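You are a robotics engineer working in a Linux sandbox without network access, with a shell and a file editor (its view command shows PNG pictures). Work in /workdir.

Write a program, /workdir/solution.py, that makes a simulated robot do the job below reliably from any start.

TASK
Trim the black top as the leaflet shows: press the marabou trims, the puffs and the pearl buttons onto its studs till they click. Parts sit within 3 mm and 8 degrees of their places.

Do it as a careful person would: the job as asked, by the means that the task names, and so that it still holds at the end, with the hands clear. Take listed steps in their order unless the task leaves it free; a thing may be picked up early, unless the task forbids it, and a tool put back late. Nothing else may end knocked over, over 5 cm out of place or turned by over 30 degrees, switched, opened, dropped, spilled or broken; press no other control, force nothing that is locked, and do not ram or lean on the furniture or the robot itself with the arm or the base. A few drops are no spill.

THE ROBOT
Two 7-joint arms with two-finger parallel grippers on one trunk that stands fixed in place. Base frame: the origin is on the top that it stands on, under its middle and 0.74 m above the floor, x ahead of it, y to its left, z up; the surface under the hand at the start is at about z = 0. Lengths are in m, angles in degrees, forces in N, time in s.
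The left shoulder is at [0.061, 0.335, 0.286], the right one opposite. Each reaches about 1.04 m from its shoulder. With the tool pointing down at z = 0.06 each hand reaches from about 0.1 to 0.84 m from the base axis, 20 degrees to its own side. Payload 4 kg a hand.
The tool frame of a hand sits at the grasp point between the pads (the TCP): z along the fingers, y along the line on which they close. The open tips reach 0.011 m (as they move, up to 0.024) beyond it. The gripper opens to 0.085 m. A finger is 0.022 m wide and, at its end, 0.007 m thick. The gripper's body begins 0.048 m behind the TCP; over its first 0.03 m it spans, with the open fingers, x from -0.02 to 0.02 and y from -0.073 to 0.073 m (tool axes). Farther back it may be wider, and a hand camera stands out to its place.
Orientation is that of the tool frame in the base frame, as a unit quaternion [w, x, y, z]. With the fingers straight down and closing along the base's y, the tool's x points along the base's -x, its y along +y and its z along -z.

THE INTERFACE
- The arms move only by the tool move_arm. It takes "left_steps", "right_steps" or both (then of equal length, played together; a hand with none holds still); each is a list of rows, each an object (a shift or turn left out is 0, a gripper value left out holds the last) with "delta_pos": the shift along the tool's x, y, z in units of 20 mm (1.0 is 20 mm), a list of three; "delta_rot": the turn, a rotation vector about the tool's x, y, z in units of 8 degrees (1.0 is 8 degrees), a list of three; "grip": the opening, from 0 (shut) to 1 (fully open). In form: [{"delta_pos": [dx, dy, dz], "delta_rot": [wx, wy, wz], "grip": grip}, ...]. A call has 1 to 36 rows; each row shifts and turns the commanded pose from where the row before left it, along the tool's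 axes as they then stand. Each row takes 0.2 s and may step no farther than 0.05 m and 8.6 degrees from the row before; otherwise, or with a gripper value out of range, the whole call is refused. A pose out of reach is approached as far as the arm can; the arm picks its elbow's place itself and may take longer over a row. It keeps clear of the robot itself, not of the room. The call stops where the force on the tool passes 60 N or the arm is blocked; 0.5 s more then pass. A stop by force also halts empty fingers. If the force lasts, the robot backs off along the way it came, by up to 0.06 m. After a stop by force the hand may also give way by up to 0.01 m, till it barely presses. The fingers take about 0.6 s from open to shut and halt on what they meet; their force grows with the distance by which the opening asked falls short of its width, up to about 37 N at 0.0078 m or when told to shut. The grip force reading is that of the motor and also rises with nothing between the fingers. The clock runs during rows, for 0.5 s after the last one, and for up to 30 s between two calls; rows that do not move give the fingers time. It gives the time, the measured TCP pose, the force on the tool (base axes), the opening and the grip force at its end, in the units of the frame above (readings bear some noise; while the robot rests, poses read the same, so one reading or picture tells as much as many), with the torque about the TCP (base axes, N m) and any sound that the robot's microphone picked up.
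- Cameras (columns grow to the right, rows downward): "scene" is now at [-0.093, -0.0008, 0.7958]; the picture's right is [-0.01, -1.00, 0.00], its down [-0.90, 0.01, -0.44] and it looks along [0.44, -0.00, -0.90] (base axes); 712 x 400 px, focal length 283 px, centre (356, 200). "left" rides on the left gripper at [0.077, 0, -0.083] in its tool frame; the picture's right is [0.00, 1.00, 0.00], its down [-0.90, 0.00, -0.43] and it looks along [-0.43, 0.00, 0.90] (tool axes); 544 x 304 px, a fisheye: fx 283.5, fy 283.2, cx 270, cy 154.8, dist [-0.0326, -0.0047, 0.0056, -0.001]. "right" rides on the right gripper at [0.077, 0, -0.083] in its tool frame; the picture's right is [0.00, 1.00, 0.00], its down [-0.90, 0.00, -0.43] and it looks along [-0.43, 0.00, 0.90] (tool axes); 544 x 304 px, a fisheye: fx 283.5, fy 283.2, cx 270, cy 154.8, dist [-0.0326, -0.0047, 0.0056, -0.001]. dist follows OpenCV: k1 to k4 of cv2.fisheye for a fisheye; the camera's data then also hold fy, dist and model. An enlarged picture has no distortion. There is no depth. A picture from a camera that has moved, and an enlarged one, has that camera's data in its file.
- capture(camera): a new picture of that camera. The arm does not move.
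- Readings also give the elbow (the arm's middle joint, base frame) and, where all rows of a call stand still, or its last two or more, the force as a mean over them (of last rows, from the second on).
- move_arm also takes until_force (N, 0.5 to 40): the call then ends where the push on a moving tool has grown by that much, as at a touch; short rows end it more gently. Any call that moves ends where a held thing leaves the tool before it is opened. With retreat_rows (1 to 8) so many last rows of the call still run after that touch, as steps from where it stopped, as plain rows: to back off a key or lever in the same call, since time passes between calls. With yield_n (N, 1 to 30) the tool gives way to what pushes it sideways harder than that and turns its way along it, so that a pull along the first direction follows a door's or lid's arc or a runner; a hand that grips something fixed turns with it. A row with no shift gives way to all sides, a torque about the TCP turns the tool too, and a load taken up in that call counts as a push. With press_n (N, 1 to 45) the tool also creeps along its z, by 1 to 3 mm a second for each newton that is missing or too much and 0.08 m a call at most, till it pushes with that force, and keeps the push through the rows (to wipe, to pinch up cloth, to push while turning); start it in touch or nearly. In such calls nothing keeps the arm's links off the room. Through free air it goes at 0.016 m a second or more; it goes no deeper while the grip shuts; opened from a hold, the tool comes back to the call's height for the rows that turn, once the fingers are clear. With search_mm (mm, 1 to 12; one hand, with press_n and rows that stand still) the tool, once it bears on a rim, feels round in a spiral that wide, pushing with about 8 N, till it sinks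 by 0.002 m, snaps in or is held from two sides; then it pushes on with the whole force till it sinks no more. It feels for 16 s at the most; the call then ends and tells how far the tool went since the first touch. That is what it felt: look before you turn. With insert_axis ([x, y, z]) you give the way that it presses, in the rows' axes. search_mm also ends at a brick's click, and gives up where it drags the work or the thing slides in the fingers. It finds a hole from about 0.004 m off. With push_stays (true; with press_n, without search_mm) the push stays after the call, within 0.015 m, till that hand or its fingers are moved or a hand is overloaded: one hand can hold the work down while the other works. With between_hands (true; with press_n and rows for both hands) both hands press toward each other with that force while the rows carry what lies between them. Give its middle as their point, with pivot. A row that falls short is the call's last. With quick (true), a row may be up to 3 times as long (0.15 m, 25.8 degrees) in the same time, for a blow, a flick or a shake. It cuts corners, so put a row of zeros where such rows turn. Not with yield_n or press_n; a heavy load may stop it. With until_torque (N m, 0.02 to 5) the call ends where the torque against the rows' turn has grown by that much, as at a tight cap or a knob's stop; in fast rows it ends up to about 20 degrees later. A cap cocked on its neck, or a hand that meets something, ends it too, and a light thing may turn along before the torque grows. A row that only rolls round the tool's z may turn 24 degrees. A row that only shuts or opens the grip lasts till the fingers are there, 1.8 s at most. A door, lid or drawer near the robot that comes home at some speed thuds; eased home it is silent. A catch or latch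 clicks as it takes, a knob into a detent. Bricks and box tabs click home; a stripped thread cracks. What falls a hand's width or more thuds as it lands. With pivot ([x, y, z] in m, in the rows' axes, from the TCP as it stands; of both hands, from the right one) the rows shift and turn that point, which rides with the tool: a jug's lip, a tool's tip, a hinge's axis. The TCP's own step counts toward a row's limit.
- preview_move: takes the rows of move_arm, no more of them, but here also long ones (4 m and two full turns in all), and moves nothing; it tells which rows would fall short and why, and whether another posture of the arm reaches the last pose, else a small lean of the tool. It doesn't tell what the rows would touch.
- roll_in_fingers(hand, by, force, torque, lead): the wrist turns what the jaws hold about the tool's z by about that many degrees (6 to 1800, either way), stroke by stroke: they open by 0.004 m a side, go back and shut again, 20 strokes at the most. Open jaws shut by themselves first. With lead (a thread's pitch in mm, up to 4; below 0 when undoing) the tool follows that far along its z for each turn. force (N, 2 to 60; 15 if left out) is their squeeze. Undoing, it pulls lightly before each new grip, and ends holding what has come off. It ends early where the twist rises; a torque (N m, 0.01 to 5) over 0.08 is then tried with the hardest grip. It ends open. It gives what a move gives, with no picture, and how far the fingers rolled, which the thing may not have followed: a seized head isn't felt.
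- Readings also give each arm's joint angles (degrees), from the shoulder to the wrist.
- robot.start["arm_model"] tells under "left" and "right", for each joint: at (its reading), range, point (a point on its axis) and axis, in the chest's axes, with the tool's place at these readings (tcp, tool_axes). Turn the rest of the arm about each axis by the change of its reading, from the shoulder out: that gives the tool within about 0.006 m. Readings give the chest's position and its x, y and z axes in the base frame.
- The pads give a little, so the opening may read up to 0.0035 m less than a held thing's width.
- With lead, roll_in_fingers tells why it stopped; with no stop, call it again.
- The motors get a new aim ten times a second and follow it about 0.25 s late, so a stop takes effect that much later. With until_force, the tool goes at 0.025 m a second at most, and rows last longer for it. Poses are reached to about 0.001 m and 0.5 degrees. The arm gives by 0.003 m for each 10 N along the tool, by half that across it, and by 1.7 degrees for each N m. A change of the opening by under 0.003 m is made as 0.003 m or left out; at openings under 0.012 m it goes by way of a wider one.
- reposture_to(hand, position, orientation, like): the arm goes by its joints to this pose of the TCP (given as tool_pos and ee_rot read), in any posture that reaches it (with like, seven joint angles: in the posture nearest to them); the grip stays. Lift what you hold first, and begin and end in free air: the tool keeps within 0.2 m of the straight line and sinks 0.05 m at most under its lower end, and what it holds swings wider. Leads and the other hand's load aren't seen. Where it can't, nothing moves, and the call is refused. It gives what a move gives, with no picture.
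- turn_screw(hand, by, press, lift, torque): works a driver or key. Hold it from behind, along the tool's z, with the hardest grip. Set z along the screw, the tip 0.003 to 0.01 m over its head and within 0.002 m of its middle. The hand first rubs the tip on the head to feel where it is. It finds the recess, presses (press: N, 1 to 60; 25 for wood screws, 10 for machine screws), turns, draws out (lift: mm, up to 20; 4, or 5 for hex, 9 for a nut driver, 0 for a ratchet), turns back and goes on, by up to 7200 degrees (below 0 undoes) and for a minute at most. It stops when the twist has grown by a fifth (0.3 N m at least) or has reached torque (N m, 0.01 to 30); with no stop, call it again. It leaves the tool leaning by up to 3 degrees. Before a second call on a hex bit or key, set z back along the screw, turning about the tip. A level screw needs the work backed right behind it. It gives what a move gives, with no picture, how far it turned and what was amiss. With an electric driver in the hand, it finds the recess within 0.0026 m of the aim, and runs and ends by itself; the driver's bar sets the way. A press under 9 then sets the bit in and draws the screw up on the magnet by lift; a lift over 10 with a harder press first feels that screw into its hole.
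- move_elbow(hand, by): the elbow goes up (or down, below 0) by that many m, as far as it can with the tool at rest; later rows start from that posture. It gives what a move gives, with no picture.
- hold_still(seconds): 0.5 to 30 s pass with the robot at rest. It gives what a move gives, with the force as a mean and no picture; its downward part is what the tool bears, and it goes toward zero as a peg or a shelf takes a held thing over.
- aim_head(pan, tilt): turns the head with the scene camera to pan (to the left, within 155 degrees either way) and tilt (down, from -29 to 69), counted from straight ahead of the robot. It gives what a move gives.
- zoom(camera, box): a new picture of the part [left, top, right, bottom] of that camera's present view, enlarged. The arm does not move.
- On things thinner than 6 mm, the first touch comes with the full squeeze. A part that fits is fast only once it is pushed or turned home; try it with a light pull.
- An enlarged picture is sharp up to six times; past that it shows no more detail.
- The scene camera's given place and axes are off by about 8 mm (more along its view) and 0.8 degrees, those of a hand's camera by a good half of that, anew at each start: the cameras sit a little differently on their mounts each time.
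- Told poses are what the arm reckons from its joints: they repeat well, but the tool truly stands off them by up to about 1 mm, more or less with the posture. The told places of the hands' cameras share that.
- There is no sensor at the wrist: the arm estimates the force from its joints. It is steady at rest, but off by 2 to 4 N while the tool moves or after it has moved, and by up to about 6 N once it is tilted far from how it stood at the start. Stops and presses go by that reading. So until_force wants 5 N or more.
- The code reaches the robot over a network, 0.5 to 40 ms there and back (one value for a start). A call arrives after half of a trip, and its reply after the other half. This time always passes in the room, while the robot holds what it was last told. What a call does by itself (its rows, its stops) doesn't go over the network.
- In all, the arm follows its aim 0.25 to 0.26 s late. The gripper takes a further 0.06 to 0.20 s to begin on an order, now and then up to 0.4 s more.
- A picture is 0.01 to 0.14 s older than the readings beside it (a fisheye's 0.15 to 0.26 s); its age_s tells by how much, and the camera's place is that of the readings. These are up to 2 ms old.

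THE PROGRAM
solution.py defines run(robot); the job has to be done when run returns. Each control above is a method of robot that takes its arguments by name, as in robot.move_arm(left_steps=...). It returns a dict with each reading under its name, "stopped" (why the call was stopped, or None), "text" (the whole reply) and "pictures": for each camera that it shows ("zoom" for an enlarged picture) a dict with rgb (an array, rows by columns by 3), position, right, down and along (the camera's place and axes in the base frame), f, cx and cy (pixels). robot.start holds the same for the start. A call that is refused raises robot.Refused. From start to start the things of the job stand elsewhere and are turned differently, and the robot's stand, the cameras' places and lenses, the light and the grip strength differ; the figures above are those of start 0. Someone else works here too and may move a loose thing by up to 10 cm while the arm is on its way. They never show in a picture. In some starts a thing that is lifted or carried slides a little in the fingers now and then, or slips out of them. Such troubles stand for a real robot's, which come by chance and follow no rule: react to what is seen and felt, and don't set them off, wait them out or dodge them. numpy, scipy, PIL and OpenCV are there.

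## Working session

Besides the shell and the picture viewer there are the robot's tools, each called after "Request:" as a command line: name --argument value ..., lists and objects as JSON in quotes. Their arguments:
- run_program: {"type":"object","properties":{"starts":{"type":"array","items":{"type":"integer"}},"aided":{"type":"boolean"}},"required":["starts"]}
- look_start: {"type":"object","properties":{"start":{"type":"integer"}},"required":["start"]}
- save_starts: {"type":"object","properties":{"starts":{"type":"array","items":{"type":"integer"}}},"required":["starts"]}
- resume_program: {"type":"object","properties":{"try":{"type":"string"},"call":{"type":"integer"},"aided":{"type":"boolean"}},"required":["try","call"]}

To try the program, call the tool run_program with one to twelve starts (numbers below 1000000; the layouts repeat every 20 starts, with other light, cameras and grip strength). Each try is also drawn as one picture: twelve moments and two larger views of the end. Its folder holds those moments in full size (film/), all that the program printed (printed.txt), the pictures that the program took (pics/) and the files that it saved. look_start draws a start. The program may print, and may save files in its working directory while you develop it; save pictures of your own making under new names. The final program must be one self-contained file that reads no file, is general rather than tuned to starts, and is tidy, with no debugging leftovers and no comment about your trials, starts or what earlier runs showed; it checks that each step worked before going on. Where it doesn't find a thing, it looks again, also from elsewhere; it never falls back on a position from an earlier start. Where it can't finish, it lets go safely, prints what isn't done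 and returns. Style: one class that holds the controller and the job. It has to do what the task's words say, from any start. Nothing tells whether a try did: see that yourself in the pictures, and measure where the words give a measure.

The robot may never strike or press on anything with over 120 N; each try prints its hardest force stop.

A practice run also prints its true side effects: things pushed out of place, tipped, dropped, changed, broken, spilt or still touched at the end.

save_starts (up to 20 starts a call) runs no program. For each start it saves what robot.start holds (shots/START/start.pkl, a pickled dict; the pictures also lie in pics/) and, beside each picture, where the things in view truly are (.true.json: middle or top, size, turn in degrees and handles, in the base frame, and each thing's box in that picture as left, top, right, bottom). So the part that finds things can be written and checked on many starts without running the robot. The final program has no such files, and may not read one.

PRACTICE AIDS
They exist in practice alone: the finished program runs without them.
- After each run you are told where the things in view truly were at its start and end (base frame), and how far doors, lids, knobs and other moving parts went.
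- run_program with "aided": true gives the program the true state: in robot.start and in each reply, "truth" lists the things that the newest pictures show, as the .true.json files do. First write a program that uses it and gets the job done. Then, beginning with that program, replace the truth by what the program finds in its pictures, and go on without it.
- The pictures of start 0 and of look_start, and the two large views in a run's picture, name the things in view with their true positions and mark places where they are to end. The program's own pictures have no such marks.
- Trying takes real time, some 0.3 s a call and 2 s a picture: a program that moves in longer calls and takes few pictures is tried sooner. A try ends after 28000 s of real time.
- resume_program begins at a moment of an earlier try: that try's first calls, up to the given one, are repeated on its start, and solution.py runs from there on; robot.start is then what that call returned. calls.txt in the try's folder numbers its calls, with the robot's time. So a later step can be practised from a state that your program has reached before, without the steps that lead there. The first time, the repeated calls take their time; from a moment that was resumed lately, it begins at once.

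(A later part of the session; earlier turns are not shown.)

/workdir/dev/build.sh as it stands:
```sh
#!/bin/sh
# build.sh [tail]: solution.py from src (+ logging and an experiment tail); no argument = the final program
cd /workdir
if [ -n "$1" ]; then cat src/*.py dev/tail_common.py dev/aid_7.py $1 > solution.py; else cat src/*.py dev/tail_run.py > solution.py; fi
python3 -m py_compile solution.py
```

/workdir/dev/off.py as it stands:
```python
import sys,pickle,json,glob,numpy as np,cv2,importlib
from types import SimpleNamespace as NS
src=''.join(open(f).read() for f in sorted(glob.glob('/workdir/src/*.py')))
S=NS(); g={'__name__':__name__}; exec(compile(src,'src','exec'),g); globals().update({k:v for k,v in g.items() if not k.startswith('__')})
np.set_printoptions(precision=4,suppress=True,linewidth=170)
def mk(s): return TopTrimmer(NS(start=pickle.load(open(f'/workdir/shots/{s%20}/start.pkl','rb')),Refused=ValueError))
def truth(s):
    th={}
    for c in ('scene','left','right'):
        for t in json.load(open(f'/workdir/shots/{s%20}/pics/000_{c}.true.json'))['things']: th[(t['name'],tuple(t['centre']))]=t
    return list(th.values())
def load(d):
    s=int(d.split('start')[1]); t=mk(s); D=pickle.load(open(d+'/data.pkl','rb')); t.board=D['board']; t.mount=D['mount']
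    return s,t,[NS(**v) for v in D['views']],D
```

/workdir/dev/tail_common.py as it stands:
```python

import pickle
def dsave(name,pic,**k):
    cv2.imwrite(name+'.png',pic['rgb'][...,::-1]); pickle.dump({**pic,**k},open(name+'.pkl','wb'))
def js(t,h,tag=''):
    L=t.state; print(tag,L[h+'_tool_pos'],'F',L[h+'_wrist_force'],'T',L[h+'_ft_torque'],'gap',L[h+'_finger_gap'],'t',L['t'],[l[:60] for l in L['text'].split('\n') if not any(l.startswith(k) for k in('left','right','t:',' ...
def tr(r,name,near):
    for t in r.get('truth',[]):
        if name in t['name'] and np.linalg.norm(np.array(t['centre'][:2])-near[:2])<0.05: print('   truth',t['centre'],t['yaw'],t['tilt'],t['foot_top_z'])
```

Request:
resume_program --try "043_start123" --call 354 --aided true

```text
start 123: the program crashed; ended at 605 s after 2 calls; force stops 0; side effects: trim hem is still touched; picture: runs/049_start123/film.png
truly, at the start (base frame, m): marabou trim middle [0.331, 0.443, 0.01], turned 166.0 degrees; marabou trim middle [0.416, 0.33, 0.01], turned -89.0 degrees; marabou trim middle [0.049, 0.205, 0.01], turned -31.0 degrees; marabou trim middle [0.167, -0.313, 0.01], turned 48.0 degrees; marabou trim middle [0.346, -0.343, 0.01], turned -99.0 degrees; marabou trim middle [0.549, -0.355, 0.01], turned -59.0 degrees; marabou puff middle [0.217, 0.302, 0.014], turned -25.0 degrees; marabou puff middle [0.473, 0.277, 0.014], turned -137.0 degrees; pearl button middle [0.297, -0.358, 0.007], turned -170.0 degrees; pearl button middle [0.451, -0.343, 0.007], turned -84.0 degrees; pearl button middle [0.217, -0.418, 0.007], turned -49.0 degrees; trimming leaflet middle [0.539, 0.004, 0.133], turned -91.0 degrees
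truly, at the end (base frame, m): marabou trim middle [0.34, 0.0, 0.032], turned 90.0 degrees; marabou trim middle [0.34, -0.117, 0.032], turned -90.0 degrees; marabou trim middle [0.34, 0.117, 0.032], turned -90.0 degrees; marabou trim middle [0.167, -0.313, 0.01], turned 48.0 degrees; marabou trim middle [0.156, -0.004, 0.054], turned -90.0 degrees; marabou trim middle [0.157, 0.117, 0.032], turned -90.0 degrees; marabou puff middle [0.217, 0.302, 0.014], turned -25.0 degrees; marabou puff middle [0.473, 0.277, 0.014], turned -137.0 degrees; pearl button middle [0.247, 0.0, 0.029], turned -170.0 degrees; pearl button middle [0.29, 0.0, 0.029], turned -89.0 degrees; pearl button middle [0.204, 0.0, 0.029], turned -19.0 degrees; trimming leaflet middle [0.539, 0.004, 0.133], turned -91.0 degrees
{'right_tool_pos': [0.157, -0.0032, 0.0524], 'right_ee_rot': [-0.142, 0.671, 0.727, 0.041], 'right_wrist_force': [2.7, 4.8, 7.3], 'right_mean force': [3.01, 4.37, 10.46], 'right_ft_torque': [-0.6, 0.17, 0.25], 'right_finger_gap': 0.0221, 'right_grip_force': 50.0, 'right_joint angles': [40.0, 32.7, -26.3, 134.9, -6.8, 6.5, 39.6], 'right_elbow': [0.2361, -0.1902, 0.6408], "right joints allow a turn about the tool's z of": [280.0, -220.0]}  [3.01, 4.37, 10.46]
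right_ft_torque: [-0.6, 0.17, 0.25]
right_finger_gap: 0.0221
right_grip_force: 50.0
right_joint angles: [40.0, 32.7, -26.3, 134.9, -6.8, 6.5, 39.6]
right_elbow: [0.2361, -0.1902, 0.6408]
right joints allow a turn about the tool's z of: [280.0, -220.0]
chest position: [0.0, -0.0, 0.2858]
chest axes: [[1.0, 0.0, 0.0], [0.0, 1.0, 0.0], [0.0, 0.0, 1.0]]
head pan, tilt: [0.5, 62.0]
planned [ 0.1563 -0.002   0.0519] is [ 0.157  -0.0032  0.0524] turned by [ 8.5577  4.9044 -3.8113]
Traceback (most recent call last):
  File "solution.py", line 1820, in run
    t.look(hand,CLOSE)
    ~~~~~~^^^^^^^^^^^^
  File "solution.py", line 1765, in look
    v=ol(c,w); log.append(dict(vars(v),truth=last.get('truth'),t=t.state['t'],parts=[dict(vars(p)) for p in t.parts],placed=[dict(vars(p)) for p in t.placed]))
  File "solution.py", line 462, in look
    lens = self.robot.start["pictures"][camera]
           ~~~~~~~~~~~~~~~~~~~~~~~~~~~~^^^^^^^^
KeyError: 'right'
```

```bash
cd /workdir && sh dev/build.sh && cat dev/t6.py
```

```text
# offline planning check on true layouts
from off import *
import time,sys
from multiprocessing import Pool
def setup(s,seed=0):
    t=mk(s); T=truth(s); L=[x for x in T if 'leaf' in x['name']][0]
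    bx=min((.266,.316,.366),key=lambda b:abs(L['centre'][0]-.275-b)); by=round(L['centre'][1]/.05+1e-9)*.05
    t.scene_view=t.make_view('scene',t.robot.start['pictures']['scene']); b=t.spot_top(t.scene_view); by=round(b[1]/.05)*.05
    t.board=np.array([bx,by,0.]); t.room=NS(leaflet=np.r_[L['centre'][:2],L['yaw']+90],back=bx+.378,left=by+.644)
    t.out_of_sight=lambda p:np.zeros(len(p))
    for x in T:
        if x is L or 'top' in x['name'].split()[-1]: continue
        k='button' if 'button' in x['name'] else 'puff' if 'puff' in x['name'] else 'white trim' if x['centre'][1]>by else 'black trim'
        t.parts.append(Part(k,np.r_[x['centre'][:2],0],x['yaw'] if 'trim' in k else 0.))
    t.resting={h:t.robot_balls(h,t.rest_posture(h)) for h in HANDS}
    if seed:
        r=np.random.default_rng(seed*100+s)
        for p in t.parts:
            for _ in range(50):
                a=r.uniform(0,6.3); q=Part(p.kind,p.pos+r.uniform(.04,.1)*np.array([np.cos(a),np.sin(a),0]),p.yaw+r.uniform(-30,30)*('trim' in p.kind))
                o=t.outline(q); o[:,2]=.006
                if t.on_table(o,.01).all() and t.room_clearance(o).min()>.02 and t.obstacle_gaps(o+UP*.01,p).min()>.012: p.pos,p.yaw=q.pos,q.yaw; break
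    return t
def one(a):
    s,seed=a; t=setup(s,seed); out=f'{s} n={len(t.parts)} b={t.board[:2]} '; worst=0
    for kind,pl in PLACES.items():
        for xy in pl:
            place=Part(kind,t.from_board(xy,SEAT_Z),90. if 'trim' in kind else 0.)
            t.places.append(place)
            for tries in range(5):
                c=[p for p in t.parts if p.kind==kind]
                if not c: out+=' ?'; break
                t0=time.time()
                try: P=t.make_plan(c,place)
                except RuntimeError: P=None
                worst=max(worst,time.time()-t0)
                if not P: out+=f' FAIL({kind},{[(p.pos[:2].round(3).tolist(),round(p.yaw)) for p in c]})'; break
                e=Rotation.from_matrix(pointing_down(0).T@P.grasp.rot).as_euler('YXZ',degrees=True).round().astype(int)
                out+=f' {kind[0:2]}{P.hand[0].upper()}{e[0] or ""}'+(f'r{e[1]}' if e[1] else '')+('!!' if P.keep<.006 else '!' if P.keep<.01 else '')
                t.parts.remove(P.part)
                if P.target is place: t.placed.append(place); break
                t.parts.append(P.target); out+='>'
    return out+f' {worst:.1f}s'
if __name__=='__main__':
    seed=int(sys.argv[1]) if len(sys.argv)>1 else 0
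    with Pool(2) as p:
        for o in p.imap(one,[(s,seed) for s in range(20)]): print(o,flush=True)
```

```bash
cd /workdir/dev && sed -e "s|t.parts.remove(P.part)|out+=f'[{np.degrees(P.put.q[5]):.0f}]' if P.target is place and abs(np.degrees(P.put.q[5]))<25 else ''; t.parts.remove(P.part)|" t6.py > t6b.py && time python3 t6b.py 0
```

```text
0 n=11 b=[ 0.316 -0.1  ]  buR buR[22] buR-10> buR[19] whL whR-10 whR-17 blR blR[16] blL10 puL puL 9.2s
1 n=11 b=[0.366 0.2  ]  buR buR buR whL whL17[25] whLr26!> whL blR blL-10[22] blL[21] puL puL 3.6s
2 n=11 b=[0.316 0.05 ]  buR buL buR-10 whL whL whL17[17] blR blR blR[19] puL puL 0.8s
3 n=11 b=[0.266 0.   ]  buR buR10[17] buL-10> buL whL whL whR-10> whL blR blR![24] blL-10> blL puL puR10 16.1s
4 n=11 b=[0.366 0.   ]  buL buL buL whL whL whL blR blR blR-17 puL puL 1.6s
5 n=11 b=[ 0.316 -0.1  ]  buR buR[22] buR10[3] whL whL whL blR blR[16] blR-17> blL17[22] puL puR 14.6s
6 n=11 b=[0.366 0.   ]  buR buR buR whL whL whL blR blL blR10[6] puL puR 0.7s
7 n=11 b=[0.266 0.   ]  buR buR buL whL whL whL-17 blR blL-10! blR-17> blR-17 puL puL 25.2s
8 n=11 b=[ 0.366 -0.05 ]  buR buR buR whL whL whR blR blL blR-17 puL puL 0.6s
9 n=11 b=[0.366 0.   ]  buR buR buR whL whR whL-17r14> whL blR blR blR[18] puL puL 1.9s
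10 n=11 b=[0.366 0.   ]  buR buL buR10 whL whL whR blR blR blRr14> blR[18] puL puR 1.8s
11 n=11 b=[0.366 0.   ]  buR buR buR whL whL whL-10> whL blR blL blRr26!> blR[18] puR puR-10> puL 11.1s
12 n=11 b=[0.366 0.   ]  buR buR buR-10[22] whL whL whR> whL blR blR blL puL puL-25!> puL 11.4s
13 n=11 b=[0.316 0.05 ]  buR buR buR whL whL whL-17> whL blR blR blL-17> blR[19] puL puL 2.5s
14 n=11 b=[0.316 0.05 ]  buR buL buL-10> buR whL whL whL17[17] blR blR blR> blR[19] puL puR-10> puL 10.7s
15 n=11 b=[0.366 0.   ]  buR buR buL-10 whL whL whL blR blR blR[18] puL puR 0.7s
16 n=11 b=[0.316 0.   ]  buR buR-10[18] buL-10 whL whL whL> whL blR blR-10 blRr-14> blR[14] puL puL-10[21] 2.7s
17 n=11 b=[0.316 0.   ]  buR buR buR whL whR whL-25> whL blR blR blL10[23] puL puR 1.6s
18 n=11 b=[0.316 0.1  ]  buR buR buR whL whL whL[25] blR10 blL[16] blR-10 puL puL10[16] 2.2s
19 n=11 b=[0.366 0.   ]  buR buR buR whL whL whL-17> whL blR blR blL-10 puL puL 1.4s
real	1m58.955s
user	3m52.832s
sys	0m0.235s
```

```bash
cd /workdir && sh dev/build.sh && cp solution.py dev/final_v8.py && rm -rf dev/src_v8 && cp -r src dev/src_v8 && awk 'length>120' solution.py | wc -l; diff dev/final_v7.py solution.py; grep -n "open(\|pickle\|truth\|imwrite" solution.py; tail -8 solution.py
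```

```text
0
1353c1353,1354
<             off = self.pose(hand)[0] - pos
---
>             here, leaning = self.pose(hand)
>             off, lifted = here - pos, (here + UP * 0.012, leaning)
1356c1357
<             self.carry(hand, grasp, [(self.pose(hand)[0] + UP * 0.012, rot), (pos + off * [1, 1, 0] + UP * 0.022, rot)])
---
>             self.carry(hand, grasp, [lifted] + self.line(lifted, (pos + off * [1, 1, 0] + UP * 0.022, rot)))
        missing = [kind for kind, spots in PLACES.items() for _ in spots]
        for place in self.placed:
            missing.remove(place.kind)
        print(f"Not done: {', '.join(missing)}." if missing else "All parts have clicked onto their studs.")


def run(robot):
    TopTrimmer(robot).work()
```

Request:
run_program --starts '[124,125,126,127,128,129,130,131,132,133,134,135]' --aided false

```text
start 124: the program ran to its end; ended at 551 s after 371 calls; force stops 0; side effects: none; picture: runs/050_start124/film.png
truly, at the start (base frame, m): marabou trim middle [0.358, 0.427, 0.01], turned 73.0 degrees; marabou trim middle [0.414, 0.283, 0.01], turned 88.0 degrees; marabou trim middle [0.501, 0.27, 0.01], turned -179.0 degrees; marabou trim middle [0.647, -0.392, 0.01], turned 73.0 degrees; marabou trim middle [0.431, -0.4, 0.01], turned -79.0 degrees; marabou trim middle [0.261, -0.366, 0.01], turned -177.0 degrees; marabou puff middle [0.484, 0.331, 0.014], turned -100.0 degrees; marabou puff middle [0.541, 0.373, 0.014], turned 163.0 degrees; pearl button middle [0.133, -0.191, 0.007], turned 108.0 degrees; pearl button middle [0.166, -0.099, 0.007], turned -31.0 degrees; pearl button middle [0.257, -0.26, 0.007], turned -108.0 degrees; trimming leaflet middle [0.644, 0.0, 0.133], turned -90.0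 degrees
truly, at the end (base frame, m): marabou trim middle [0.44, 0.0, 0.032], turned 90.0 degrees; marabou trim middle [0.44, -0.117, 0.032], turned 90.0 degrees; marabou trim middle [0.44, 0.117, 0.032], turned 90.0 degrees; marabou trim middle [0.257, 0.0, 0.032], turned -90.0 degrees; marabou trim middle [0.257, 0.117, 0.032], turned -90.0 degrees; marabou trim middle [0.257, -0.117, 0.032], turned -90.0 degrees; marabou puff middle [0.505, 0.095, 0.037], turned -87.0 degrees; marabou puff middle [0.505, -0.095, 0.037], turned 146.0 degrees; pearl button middle [0.347, 0.0, 0.029], turned 108.0 degrees; pearl button middle [0.39, 0.0, 0.029], turned -34.0 degrees; pearl button middle [0.304, 0.0, 0.029], turned -108.0 degrees
[  39.0 s] left camera fitted to the studs within 0.13 mm
[  68.2 s] right camera fitted to the studs within 0.11 mm
All parts have clicked onto their studs.

start 125: the program ran to its end; ended at 688 s after 427 calls; force stops 0; side effects: none; picture: runs/050_start125/film.png
truly, at the start (base frame, m): marabou trim middle [0.427, 0.262, 0.01], turned -153.0 degrees; marabou trim middle [0.405, 0.33, 0.01], turned -2.0 degrees; marabou trim middle [0.359, 0.152, 0.01], turned -167.0 degrees; marabou trim middle [0.173, -0.405, 0.01], turned 117.0 degrees; marabou trim middle [0.536, -0.532, 0.01], turned 148.0 degrees; marabou trim middle [0.366, -0.405, 0.01], turned 157.0 degrees; marabou puff middle [0.575, 0.227, 0.014], turned -117.0 degrees; marabou puff middle [0.133, 0.138, 0.014], turned 167.0 degrees; pearl button middle [0.479, -0.358, 0.007], turned -105.0 degrees; pearl button middle [0.534, -0.444, 0.007], turned -26.0 degrees; pearl button middle [0.244, -0.502, 0.007], turned 168.0 degrees; trimming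 leaflet middle [0.598, -0.102, 0.133], turned -91.0 degrees
truly, at the end (base frame, m): marabou trim middle [0.39, -0.217, 0.032], turned 90.0 degrees; marabou trim middle [0.39, -0.1, 0.032], turned -90.0 degrees; marabou trim middle [0.39, 0.017, 0.032], turned 91.0 degrees; marabou trim middle [0.207, -0.217, 0.033], turned 90.0 degrees; marabou trim middle [0.207, 0.017, 0.032], turned -90.0 degrees; marabou trim middle [0.207, -0.1, 0.032], turned -90.0 degrees; marabou puff middle [0.455, -0.005, 0.037], turned -119.0 degrees; marabou puff middle [0.455, -0.195, 0.037], turned 177.0 degrees; pearl button middle [0.297, -0.1, 0.029], turned -106.0 degrees; pearl button middle [0.34, -0.1, 0.029], turned -26.0 degrees; pearl button middle [0.254, -0.1, 0.029], turned 168.0 degrees
[  38.2 s] left camera fitted to the studs within 0.11 mm
[  67.8 s] right camera fitted to the studs within 0.13 mm
[ 550.8 s] the puff has slipped out of the fingers
[ 644.2 s] the puff lies upright
All parts have clicked onto their studs.

start 126: the program ran to its end; ended at 530 s after 356 calls; force stops 0; side effects: none; picture: runs/050_start126/film.png
truly, at the start (base frame, m): marabou trim middle [0.389, 0.425, 0.01], turned 27.0 degrees; marabou trim middle [0.419, 0.29, 0.01], turned -35.0 degrees; marabou trim middle [0.651, 0.44, 0.01], turned 47.0 degrees; marabou trim middle [0.658, -0.414, 0.01], turned -107.0 degrees; marabou trim middle [0.552, -0.352, 0.01], turned 68.0 degrees; marabou trim middle [0.304, -0.341, 0.01], turned 129.0 degrees; marabou puff middle [0.262, 0.284, 0.014], turned -142.0 degrees; marabou puff middle [0.595, 0.327, 0.014], turned 55.0 degrees; pearl button middle [0.408, -0.325, 0.007], turned 153.0 degrees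; pearl button middle [0.47, -0.313, 0.007], turned -173.0 degrees; pearl button middle [0.441, -0.478, 0.007], turned -53.0 degrees; trimming leaflet middle [0.637, 0.001, 0.133], turned -89.0 degrees
truly, at the end (base frame, m): marabou trim middle [0.44, 0.117, 0.032], turned 90.0 degrees; marabou trim middle [0.44, 0.0, 0.032], turned -90.0 degrees; marabou trim middle [0.44, -0.117, 0.032], turned 90.0 degrees; marabou trim middle [0.257, -0.117, 0.032], turned -90.0 degrees; marabou trim middle [0.257, 0.117, 0.032], turned 90.0 degrees; marabou trim middle [0.257, 0.0, 0.032], turned 90.0 degrees; marabou puff middle [0.505, 0.095, 0.037], turned -141.0 degrees; marabou puff middle [0.505, -0.095, 0.037], turned 40.0 degrees; pearl button middle [0.304, 0.0, 0.029], turned 154.0 degrees; pearl button middle [0.39, 0.0, 0.029], turned -173.0 degrees; pearl button middle [0.347, 0.0, 0.029], turned -53.0 degrees
[  38.1 s] left camera fitted to the studs within 0.13 mm
[  67.3 s] right camera fitted to the studs within 0.20 mm
All parts have clicked onto their studs.

start 127: the program ran to its end; ended at 633 s after 400 calls; force stops 0; side effects: none; picture: runs/050_start127/film.png
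truly, at the start (base frame, m): marabou trim middle [0.237, 0.399, 0.01], turned -175.0 degrees; marabou trim middle [0.539, 0.43, 0.01], turned 62.0 degrees; marabou trim middle [0.51, 0.302, 0.01], turned -76.0 degrees; marabou trim middle [0.189, -0.423, 0.01], turned 125.0 degrees; marabou trim middle [0.546, -0.342, 0.01], turned 96.0 degrees; marabou trim middle [0.194, -0.306, 0.01], turned -143.0 degrees; marabou puff middle [0.349, 0.346, 0.014], turned 47.0 degrees; marabou puff middle [0.331, 0.272, 0.014], turned -75.0 degrees; pearl button middle [0.303, -0.308, 0.007], turned 137.0 degrees; pearl button middle [0.409, -0.356, 0.007], turned -45.0 degrees; pearl button middle [0.346, -0.304, 0.007], turned -97.0 degrees; trimming leaflet middle [0.541, -0.007, 0.133], turned -91.0 degrees
truly, at the end (base frame, m): marabou trim middle [0.34, 0.117, 0.032], turned 91.0 degrees; marabou trim middle [0.34, -0.117, 0.032], turned 90.0 degrees; marabou trim middle [0.34, 0.0, 0.032], turned -90.0 degrees; marabou trim middle [0.157, -0.117, 0.032], turned 90.0 degrees; marabou trim middle [0.157, 0.0, 0.032], turned 90.0 degrees; marabou trim middle [0.157, 0.117, 0.032], turned 90.0 degrees; marabou puff middle [0.405, -0.095, 0.037], turned 47.0 degrees; marabou puff middle [0.405, 0.095, 0.037], turned -75.0 degrees; pearl button middle [0.204, 0.0, 0.029], turned 137.0 degrees; pearl button middle [0.29, 0.0, 0.029], turned -46.0 degrees; pearl button middle [0.247, 0.0, 0.029], turned -97.0 degrees
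[  38.8 s] left camera fitted to the studs within 0.15 mm
[  68.2 s] right camera fitted to the studs within 0.19 mm
[  91.5 s] the fingers aren't round the button
All parts have clicked onto their studs.

start 128: the program ran to its end; ended at 947 s after 613 calls; force stops 0; side effects: none; picture: runs/050_start128/film.png
truly, at the start (base frame, m): marabou trim middle [0.408, 0.402, 0.01], turned 174.0 degrees; marabou trim middle [0.289, 0.265, 0.01], turned -81.0 degrees; marabou trim middle [0.417, 0.305, 0.01], turned -80.0 degrees; marabou trim middle [0.236, -0.439, 0.01], turned -167.0 degrees; marabou trim middle [0.233, -0.349, 0.01], turned -180.0 degrees; marabou trim middle [0.578, -0.485, 0.01], turned -144.0 degrees; marabou puff middle [0.489, 0.201, 0.014], turned -90.0 degrees; marabou puff middle [0.571, 0.269, 0.014], turned -126.0 degrees; pearl button middle [0.447, -0.294, 0.007], turned 27.0 degrees; pearl button middle [0.491, -0.343, 0.007], turned 165.0 degrees; pearl button middle [0.406, -0.448, 0.007], turned 178.0 degrees; trimming leaflet middle [0.636, -0.037, 0.133], turned -90.0 degrees
truly, at the end (base frame, m): marabou trim middle [0.44, -0.167, 0.032], turned 90.0 degrees; marabou trim middle [0.44, 0.067, 0.032], turned 90.0 degrees; marabou trim middle [0.44, -0.05, 0.032], turned -90.0 degrees; marabou trim middle [0.257, -0.05, 0.032], turned -90.0 degrees; marabou trim middle [0.257, 0.067, 0.032], turned 90.0 degrees; marabou trim middle [0.257, -0.167, 0.032], turned -90.0 degrees; marabou puff middle [0.505, 0.045, 0.037], turned -75.0 degrees; marabou puff middle [0.505, -0.145, 0.037], turned -154.0 degrees; pearl button middle [0.304, -0.05, 0.029], turned 26.0 degrees; pearl button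 middle [0.347, -0.05, 0.029], turned 165.0 degrees; pearl button middle [0.39, -0.05, 0.029], turned 178.0 degrees
[  38.3 s] left camera fitted to the studs within 0.12 mm
[  67.7 s] right camera fitted to the studs within 0.09 mm
[ 353.6 s] the black trim has slipped out of the fingers
[ 381.9 s] the fingers met something on their way round the black trim
[ 415.5 s] the fingers met something on their way round the black trim
[ 448.4 s] the fingers met something on their way round the black trim
[ 484.3 s] the fingers met something on their way round the black trim
[ 513.2 s] the fingers met something on their way round the black trim
[ 544.4 s] the fingers met something on their way round the black trim
[ 576.9 s] the fingers met something on their way round the black trim
[ 612.1 s] the fingers met something on their way round the black trim
[ 757.9 s] the trim isn't felt where it was seen
All parts have clicked onto their studs.

start 129: the program ran to its end; ended at 608 s after 395 calls; force stops 0; side effects: none; picture: runs/050_start129/film.png
truly, at the start (base frame, m): marabou trim middle [0.533, 0.338, 0.01], turned -84.0 degrees; marabou trim middle [0.178, 0.391, 0.01], turned -94.0 degrees; marabou trim middle [0.166, 0.18, 0.01], turned 57.0 degrees; marabou trim middle [0.371, -0.335, 0.01], turned 107.0 degrees; marabou trim middle [0.557, -0.495, 0.01], turned -79.0 degrees; marabou trim middle [0.586, -0.318, 0.01], turned -160.0 degrees; marabou puff middle [0.429, 0.445, 0.014], turned 170.0 degrees; marabou puff middle [0.347, 0.297, 0.014], turned 6.0 degrees; pearl button middle [0.493, -0.321, 0.007], turned -126.0 degrees; pearl button middle [0.523, -0.39, 0.007], turned 59.0 degrees; pearl button middle [0.455,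 -0.453, 0.007], turned -66.0 degrees; trimming leaflet middle [0.644, 0.0, 0.133], turned -90.0 degrees
truly, at the end (base frame, m): marabou trim middle [0.44, -0.117, 0.032], turned -90.0 degrees; marabou trim middle [0.44, 0.117, 0.032], turned 90.0 degrees; marabou trim middle [0.44, 0.0, 0.032], turned -90.0 degrees; marabou trim middle [0.257, -0.117, 0.032], turned 90.0 degrees; marabou trim middle [0.257, 0.0, 0.032], turned -90.0 degrees; marabou trim middle [0.257, 0.117, 0.032], turned 90.0 degrees; marabou puff middle [0.505, -0.095, 0.037], turned 170.0 degrees; marabou puff middle [0.505, 0.095, 0.037], turned 6.0 degrees; pearl button middle [0.347, 0.0, 0.029], turned -127.0 degrees; pearl button middle [0.39, 0.0, 0.029], turned 59.0 degrees; pearl button middle [0.304, 0.0, 0.029], turned -67.0 degrees
[  38.9 s] left camera fitted to the studs within 0.12 mm
[  68.2 s] right camera fitted to the studs within 0.12 mm
[ 168.9 s] the fingers aren't round the button
All parts have clicked onto their studs.

start 130: the program ran to its end; ended at 601 s after 396 calls; force stops 0; side effects: none; picture: runs/050_start130/film.png
truly, at the start (base frame, m): marabou trim middle [0.227, 0.295, 0.01], turned 93.0 degrees; marabou trim middle [0.45, 0.479, 0.01], turned 73.0 degrees; marabou trim middle [0.491, 0.338, 0.01], turned 27.0 degrees; marabou trim middle [0.591, -0.268, 0.01], turned -31.0 degrees; marabou trim middle [0.427, -0.282, 0.01], turned -13.0 degrees; marabou trim middle [0.437, -0.467, 0.01], turned 40.0 degrees; marabou puff middle [0.293, 0.314, 0.014], turned -91.0 degrees; marabou puff middle [0.567, 0.432, 0.014], turned -20.0 degrees; pearl button middle [0.229, -0.296, 0.007], turned -90.0 degrees;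 pearl button middle [0.266, -0.38, 0.007], turned 51.0 degrees; pearl button middle [0.653, -0.362, 0.007], turned -22.0 degrees; trimming leaflet middle [0.644, 0.0, 0.133], turned -90.0 degrees
truly, at the end (base frame, m): marabou trim middle [0.44, 0.117, 0.032], turned -90.0 degrees; marabou trim middle [0.44, 0.0, 0.032], turned 90.0 degrees; marabou trim middle [0.44, -0.117, 0.032], turned -90.0 degrees; marabou trim middle [0.257, -0.117, 0.032], turned 90.0 degrees; marabou trim middle [0.257, 0.0, 0.032], turned 90.0 degrees; marabou trim middle [0.257, 0.117, 0.032], turned 90.0 degrees; marabou puff middle [0.505, 0.095, 0.037], turned -91.0 degrees; marabou puff middle [0.505, -0.095, 0.037], turned -21.0 degrees; pearl button middle [0.347, 0.0, 0.029], turned -89.0 degrees; pearl button middle [0.39, 0.0, 0.029], turned -22.0 degrees
[  39.0 s] left camera fitted to the studs within 0.09 mm
[  68.3 s] right camera fitted to the studs within 0.10 mm
[ 363.1 s] the fingers aren't round the black trim
All parts have clicked onto their studs.

start 131: the program ran to its end; ended at 644 s after 401 calls; force stops 0; side effects: none; picture: runs/050_start131/film.png
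truly, at the start (base frame, m): marabou trim middle [0.202, 0.428, 0.01], turned 2.0 degrees; marabou trim middle [0.405, 0.44, 0.01], turned 45.0 degrees; marabou trim middle [0.41, 0.301, 0.01], turned -157.0 degrees; marabou trim middle [0.416, -0.403, 0.01], turned 66.0 degrees; marabou trim middle [0.291, -0.337, 0.01], turned -88.0 degrees; marabou trim middle [0.627, -0.249, 0.01], turned 169.0 degrees; marabou puff middle [0.292, 0.247, 0.014], turned -57.0 degrees; marabou puff middle [0.155, 0.266, 0.014], turned 31.0 degrees; pearl button middle [0.572, -0.355, 0.007], turned 118.0 degrees; pearl button middle [0.511, -0.279, 0.007], turned 101.0 degrees; pearl button middle [0.595, -0.298, 0.007], turned -117.0 degrees; trimming leaflet middle [0.639, 0.0, 0.133], turned -91.0 degrees
truly, at the end (base frame, m): marabou trim middle [0.44, 0.117, 0.032], turned -90.0 degrees; marabou trim middle [0.44, 0.0, 0.032], turned 90.0 degrees; marabou trim middle [0.44, -0.117, 0.032], turned 90.0 degrees; marabou trim middle [0.257, 0.117, 0.032], turned 90.0 degrees; marabou trim middle [0.257, 0.0, 0.032], turned -90.0 degrees; marabou trim middle [0.257, -0.117, 0.032], turned -90.0 degrees; marabou puff middle [0.505, -0.095, 0.037], turned -57.0 degrees; marabou puff middle [0.505, 0.095, 0.037], turned 30.0 degrees; pearl button middle [0.347, 0.0, 0.029], turned 118.0 degrees; pearl button middle [0.304, 0.0, 0.029], turned 101.0 degrees; pearl button middle [0.39, 0.0, 0.029], turned -116.0 degrees
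[  38.7 s] left camera fitted to the studs within 0.10 mm
[  67.8 s] right camera fitted to the studs within 0.13 mm
[ 253.1 s] the fingers aren't round the white trim
All parts have clicked onto their studs.

start 132: the program ran to its end; ended at 653 s after 410 calls; force stops 0; side effects: none; picture: runs/050_start132/film.png
truly, at the start (base frame, m): marabou trim middle [0.348, 0.388, 0.01], turned -173.0 degrees; marabou trim middle [0.48, 0.316, 0.01], turned -110.0 degrees; marabou trim middle [0.167, 0.224, 0.01], turned -156.0 degrees; marabou trim middle [0.601, -0.461, 0.01], turned -47.0 degrees; marabou trim middle [0.402, -0.276, 0.01], turned -145.0 degrees; marabou trim middle [0.256, -0.301, 0.01], turned -114.0 degrees; marabou puff middle [0.683, 0.261, 0.014], turned -87.0 degrees; marabou puff middle [0.402, 0.282, 0.014], turned -156.0 degrees; pearl button middle [0.574, -0.323, 0.007], turned 61.0 degrees; pearl button middle [0.61, -0.255, 0.007], turned 75.0 degrees; pearl button middle [0.408, -0.347, 0.007], turned 99.0 degrees; trimming leaflet middle [0.643, 0.004, 0.133], turned -92.0 degrees
truly, at the end (base frame, m): marabou trim middle [0.44, 0.0, 0.032], turned 90.0 degrees; marabou trim middle [0.44, -0.117, 0.032], turned -90.0 degrees; marabou trim middle [0.44, 0.117, 0.032], turned 91.0 degrees; marabou trim middle [0.257, 0.117, 0.032], turned -90.0 degrees; marabou trim middle [0.257, 0.0, 0.032], turned 90.0 degrees; marabou trim middle [0.257, -0.117, 0.032], turned -90.0 degrees; marabou puff middle [0.505, 0.095, 0.037], turned -102.0 degrees; marabou puff middle [0.505, -0.095, 0.037], turned -155.0 degrees; pearl button middle [0.39, 0.0, 0.029], turned 62.0 degrees; pearl button middle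 [0.304, 0.0, 0.029], turned 75.0 degrees; pearl button middle [0.347, 0.0, 0.029], turned 99.0 degrees
[  38.3 s] left camera fitted to the studs within 0.10 mm
[  67.5 s] right camera fitted to the studs within 0.11 mm
[ 330.6 s] the fingers aren't round the white trim
All parts have clicked onto their studs.

start 133: the program ran to its end; ended at 663 s after 434 calls; force stops 0; side effects: none; picture: runs/050_start133/film.png
truly, at the start (base frame, m): marabou trim middle [0.315, 0.379, 0.01], turned -76.0 degrees; marabou trim middle [0.189, 0.365, 0.01], turned 8.0 degrees; marabou trim middle [0.368, 0.557, 0.01], turned 19.0 degrees; marabou trim middle [0.106, -0.253, 0.01], turned -1.0 degrees; marabou trim middle [0.556, -0.263, 0.01], turned 159.0 degrees; marabou trim middle [0.381, -0.388, 0.01], turned 26.0 degrees; marabou puff middle [0.299, 0.481, 0.014], turned -139.0 degrees; marabou puff middle [0.462, 0.325, 0.014], turned 138.0 degrees; pearl button middle [0.322, -0.301, 0.007], turned 102.0 degrees; pearl button middle [0.344, -0.199, 0.007], turned -160.0 degrees; pearl button middle [0.406, -0.24, 0.007], turned -161.0 degrees; trimming leaflet middle [0.594, 0.05, 0.133], turned -90.0 degrees
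truly, at the end (base frame, m): marabou trim middle [0.39, 0.05, 0.032], turned -90.0 degrees; marabou trim middle [0.39, 0.167, 0.032], turned -90.0 degrees; marabou trim middle [0.39, -0.067, 0.032], turned -90.0 degrees; marabou trim middle [0.207, -0.067, 0.032], turned 90.0 degrees; marabou trim middle [0.207, 0.167, 0.032], turned -90.0 degrees; marabou trim middle [0.207, 0.05, 0.032], turned 90.0 degrees; marabou puff middle [0.455, -0.045, 0.037], turned -139.0 degrees; marabou puff middle [0.455, 0.145, 0.037], turned 134.0 degrees; pearl button middle [0.34, 0.05, 0.029], turned 102.0 degrees; pearl button middle [0.254, 0.05, 0.029], turned -160.0 degrees; pearl button middle [0.297, 0.05, 0.029], turned -161.0 degrees
[  38.5 s] left camera fitted to the studs within 0.11 mm
[  67.8 s] right camera fitted to the studs within 0.12 mm
[ 467.9 s] the fingers aren't round the black trim
[ 619.8 s] the fingers aren't round the puff
All parts have clicked onto their studs.

start 134: the program ran to its end; ended at 702 s after 415 calls; force stops 0; side effects: none; picture: runs/050_start134/film.png
truly, at the start (base frame, m): marabou trim middle [0.238, 0.47, 0.01], turned 113.0 degrees; marabou trim middle [0.339, 0.368, 0.01], turned -81.0 degrees; marabou trim middle [0.359, 0.504, 0.01], turned 10.0 degrees; marabou trim middle [0.4, -0.185, 0.01], turned 175.0 degrees; marabou trim middle [0.399, -0.261, 0.01], turned -5.0 degrees; marabou trim middle [0.441, -0.394, 0.01], turned 82.0 degrees; marabou puff middle [0.173, 0.339, 0.014], turned 81.0 degrees; marabou puff middle [0.557, 0.316, 0.014], turned -166.0 degrees; pearl button middle [0.541, -0.256, 0.007], turned -45.0 degrees; pearl button middle [0.255, -0.317, 0.007], turned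 -20.0 degrees; pearl button middle [0.156, -0.296, 0.007], turned 52.0 degrees; trimming leaflet middle [0.595, 0.032, 0.133], turned -90.0 degrees
truly, at the end (base frame, m): marabou trim middle [0.39, 0.167, 0.032], turned 90.0 degrees; marabou trim middle [0.39, 0.05, 0.032], turned -90.0 degrees; marabou trim middle [0.39, -0.067, 0.032], turned -90.0 degrees; marabou trim middle [0.207, -0.067, 0.032], turned -90.0 degrees; marabou trim middle [0.207, 0.167, 0.032], turned 90.0 degrees; marabou trim middle [0.207, 0.05, 0.032], turned 90.0 degrees; marabou puff middle [0.455, 0.145, 0.037], turned 36.0 degrees; marabou puff middle [0.455, -0.045, 0.037], turned 179.0 degrees; pearl button middle [0.34, 0.05, 0.029], turned -45.0 degrees; pearl button middle [0.297, 0.05, 0.029], turned -17.0 degrees; pearl button middle [0.254, 0.05, 0.029], turned 67.0 degrees
[  38.0 s] left camera fitted to the studs within 0.12 mm
[  67.2 s] right camera fitted to the studs within 0.17 mm
All parts have clicked onto their studs.

start 135: the program ran to its end; ended at 628 s after 405 calls; force stops 0; side effects: none; picture: runs/050_start135/film.png
truly, at the start (base frame, m): marabou trim middle [0.617, 0.364, 0.01], turned 152.0 degrees; marabou trim middle [0.398, 0.377, 0.01], turned 91.0 degrees; marabou trim middle [0.478, 0.313, 0.01], turned 130.0 degrees; marabou trim middle [0.635, -0.312, 0.01], turned 115.0 degrees; marabou trim middle [0.388, -0.385, 0.01], turned 96.0 degrees; marabou trim middle [0.467, -0.372, 0.01], turned 131.0 degrees; marabou puff middle [0.516, 0.495, 0.014], turned -91.0 degrees; marabou puff middle [0.138, 0.179, 0.014], turned 126.0 degrees; pearl button middle [0.189, -0.282, 0.007], turned 159.0 degrees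; pearl button middle [0.417, -0.239, 0.007], turned 128.0 degrees; pearl button middle [0.507, -0.29, 0.007], turned -97.0 degrees; trimming leaflet middle [0.641, -0.007, 0.133], turned -88.0 degrees
truly, at the end (base frame, m): marabou trim middle [0.44, -0.117, 0.032], turned 90.0 degrees; marabou trim middle [0.44, 0.117, 0.032], turned 90.0 degrees; marabou trim middle [0.44, 0.0, 0.032], turned 90.0 degrees; marabou trim middle [0.257, 0.117, 0.032], turned -90.0 degrees; marabou trim middle [0.257, -0.117, 0.032], turned -90.0 degrees; marabou trim middle [0.257, 0.0, 0.032], turned -90.0 degrees; marabou puff middle [0.505, -0.095, 0.037], turned -90.0 degrees; marabou puff middle [0.505, 0.095, 0.037], turned 120.0 degrees; pearl button middle [0.347, 0.0, 0.029], turned 127.0 degrees; pearl button middle [0.39, 0.0, 0.029], turned -97.0 degrees
[  38.8 s] left camera fitted to the studs within 0.09 mm
[  68.2 s] right camera fitted to the studs within 0.11 mm
[ 510.9 s] the puff has slipped out of the fingers
[ 573.6 s] the puff lies upright
All parts have clicked onto their studs.
```

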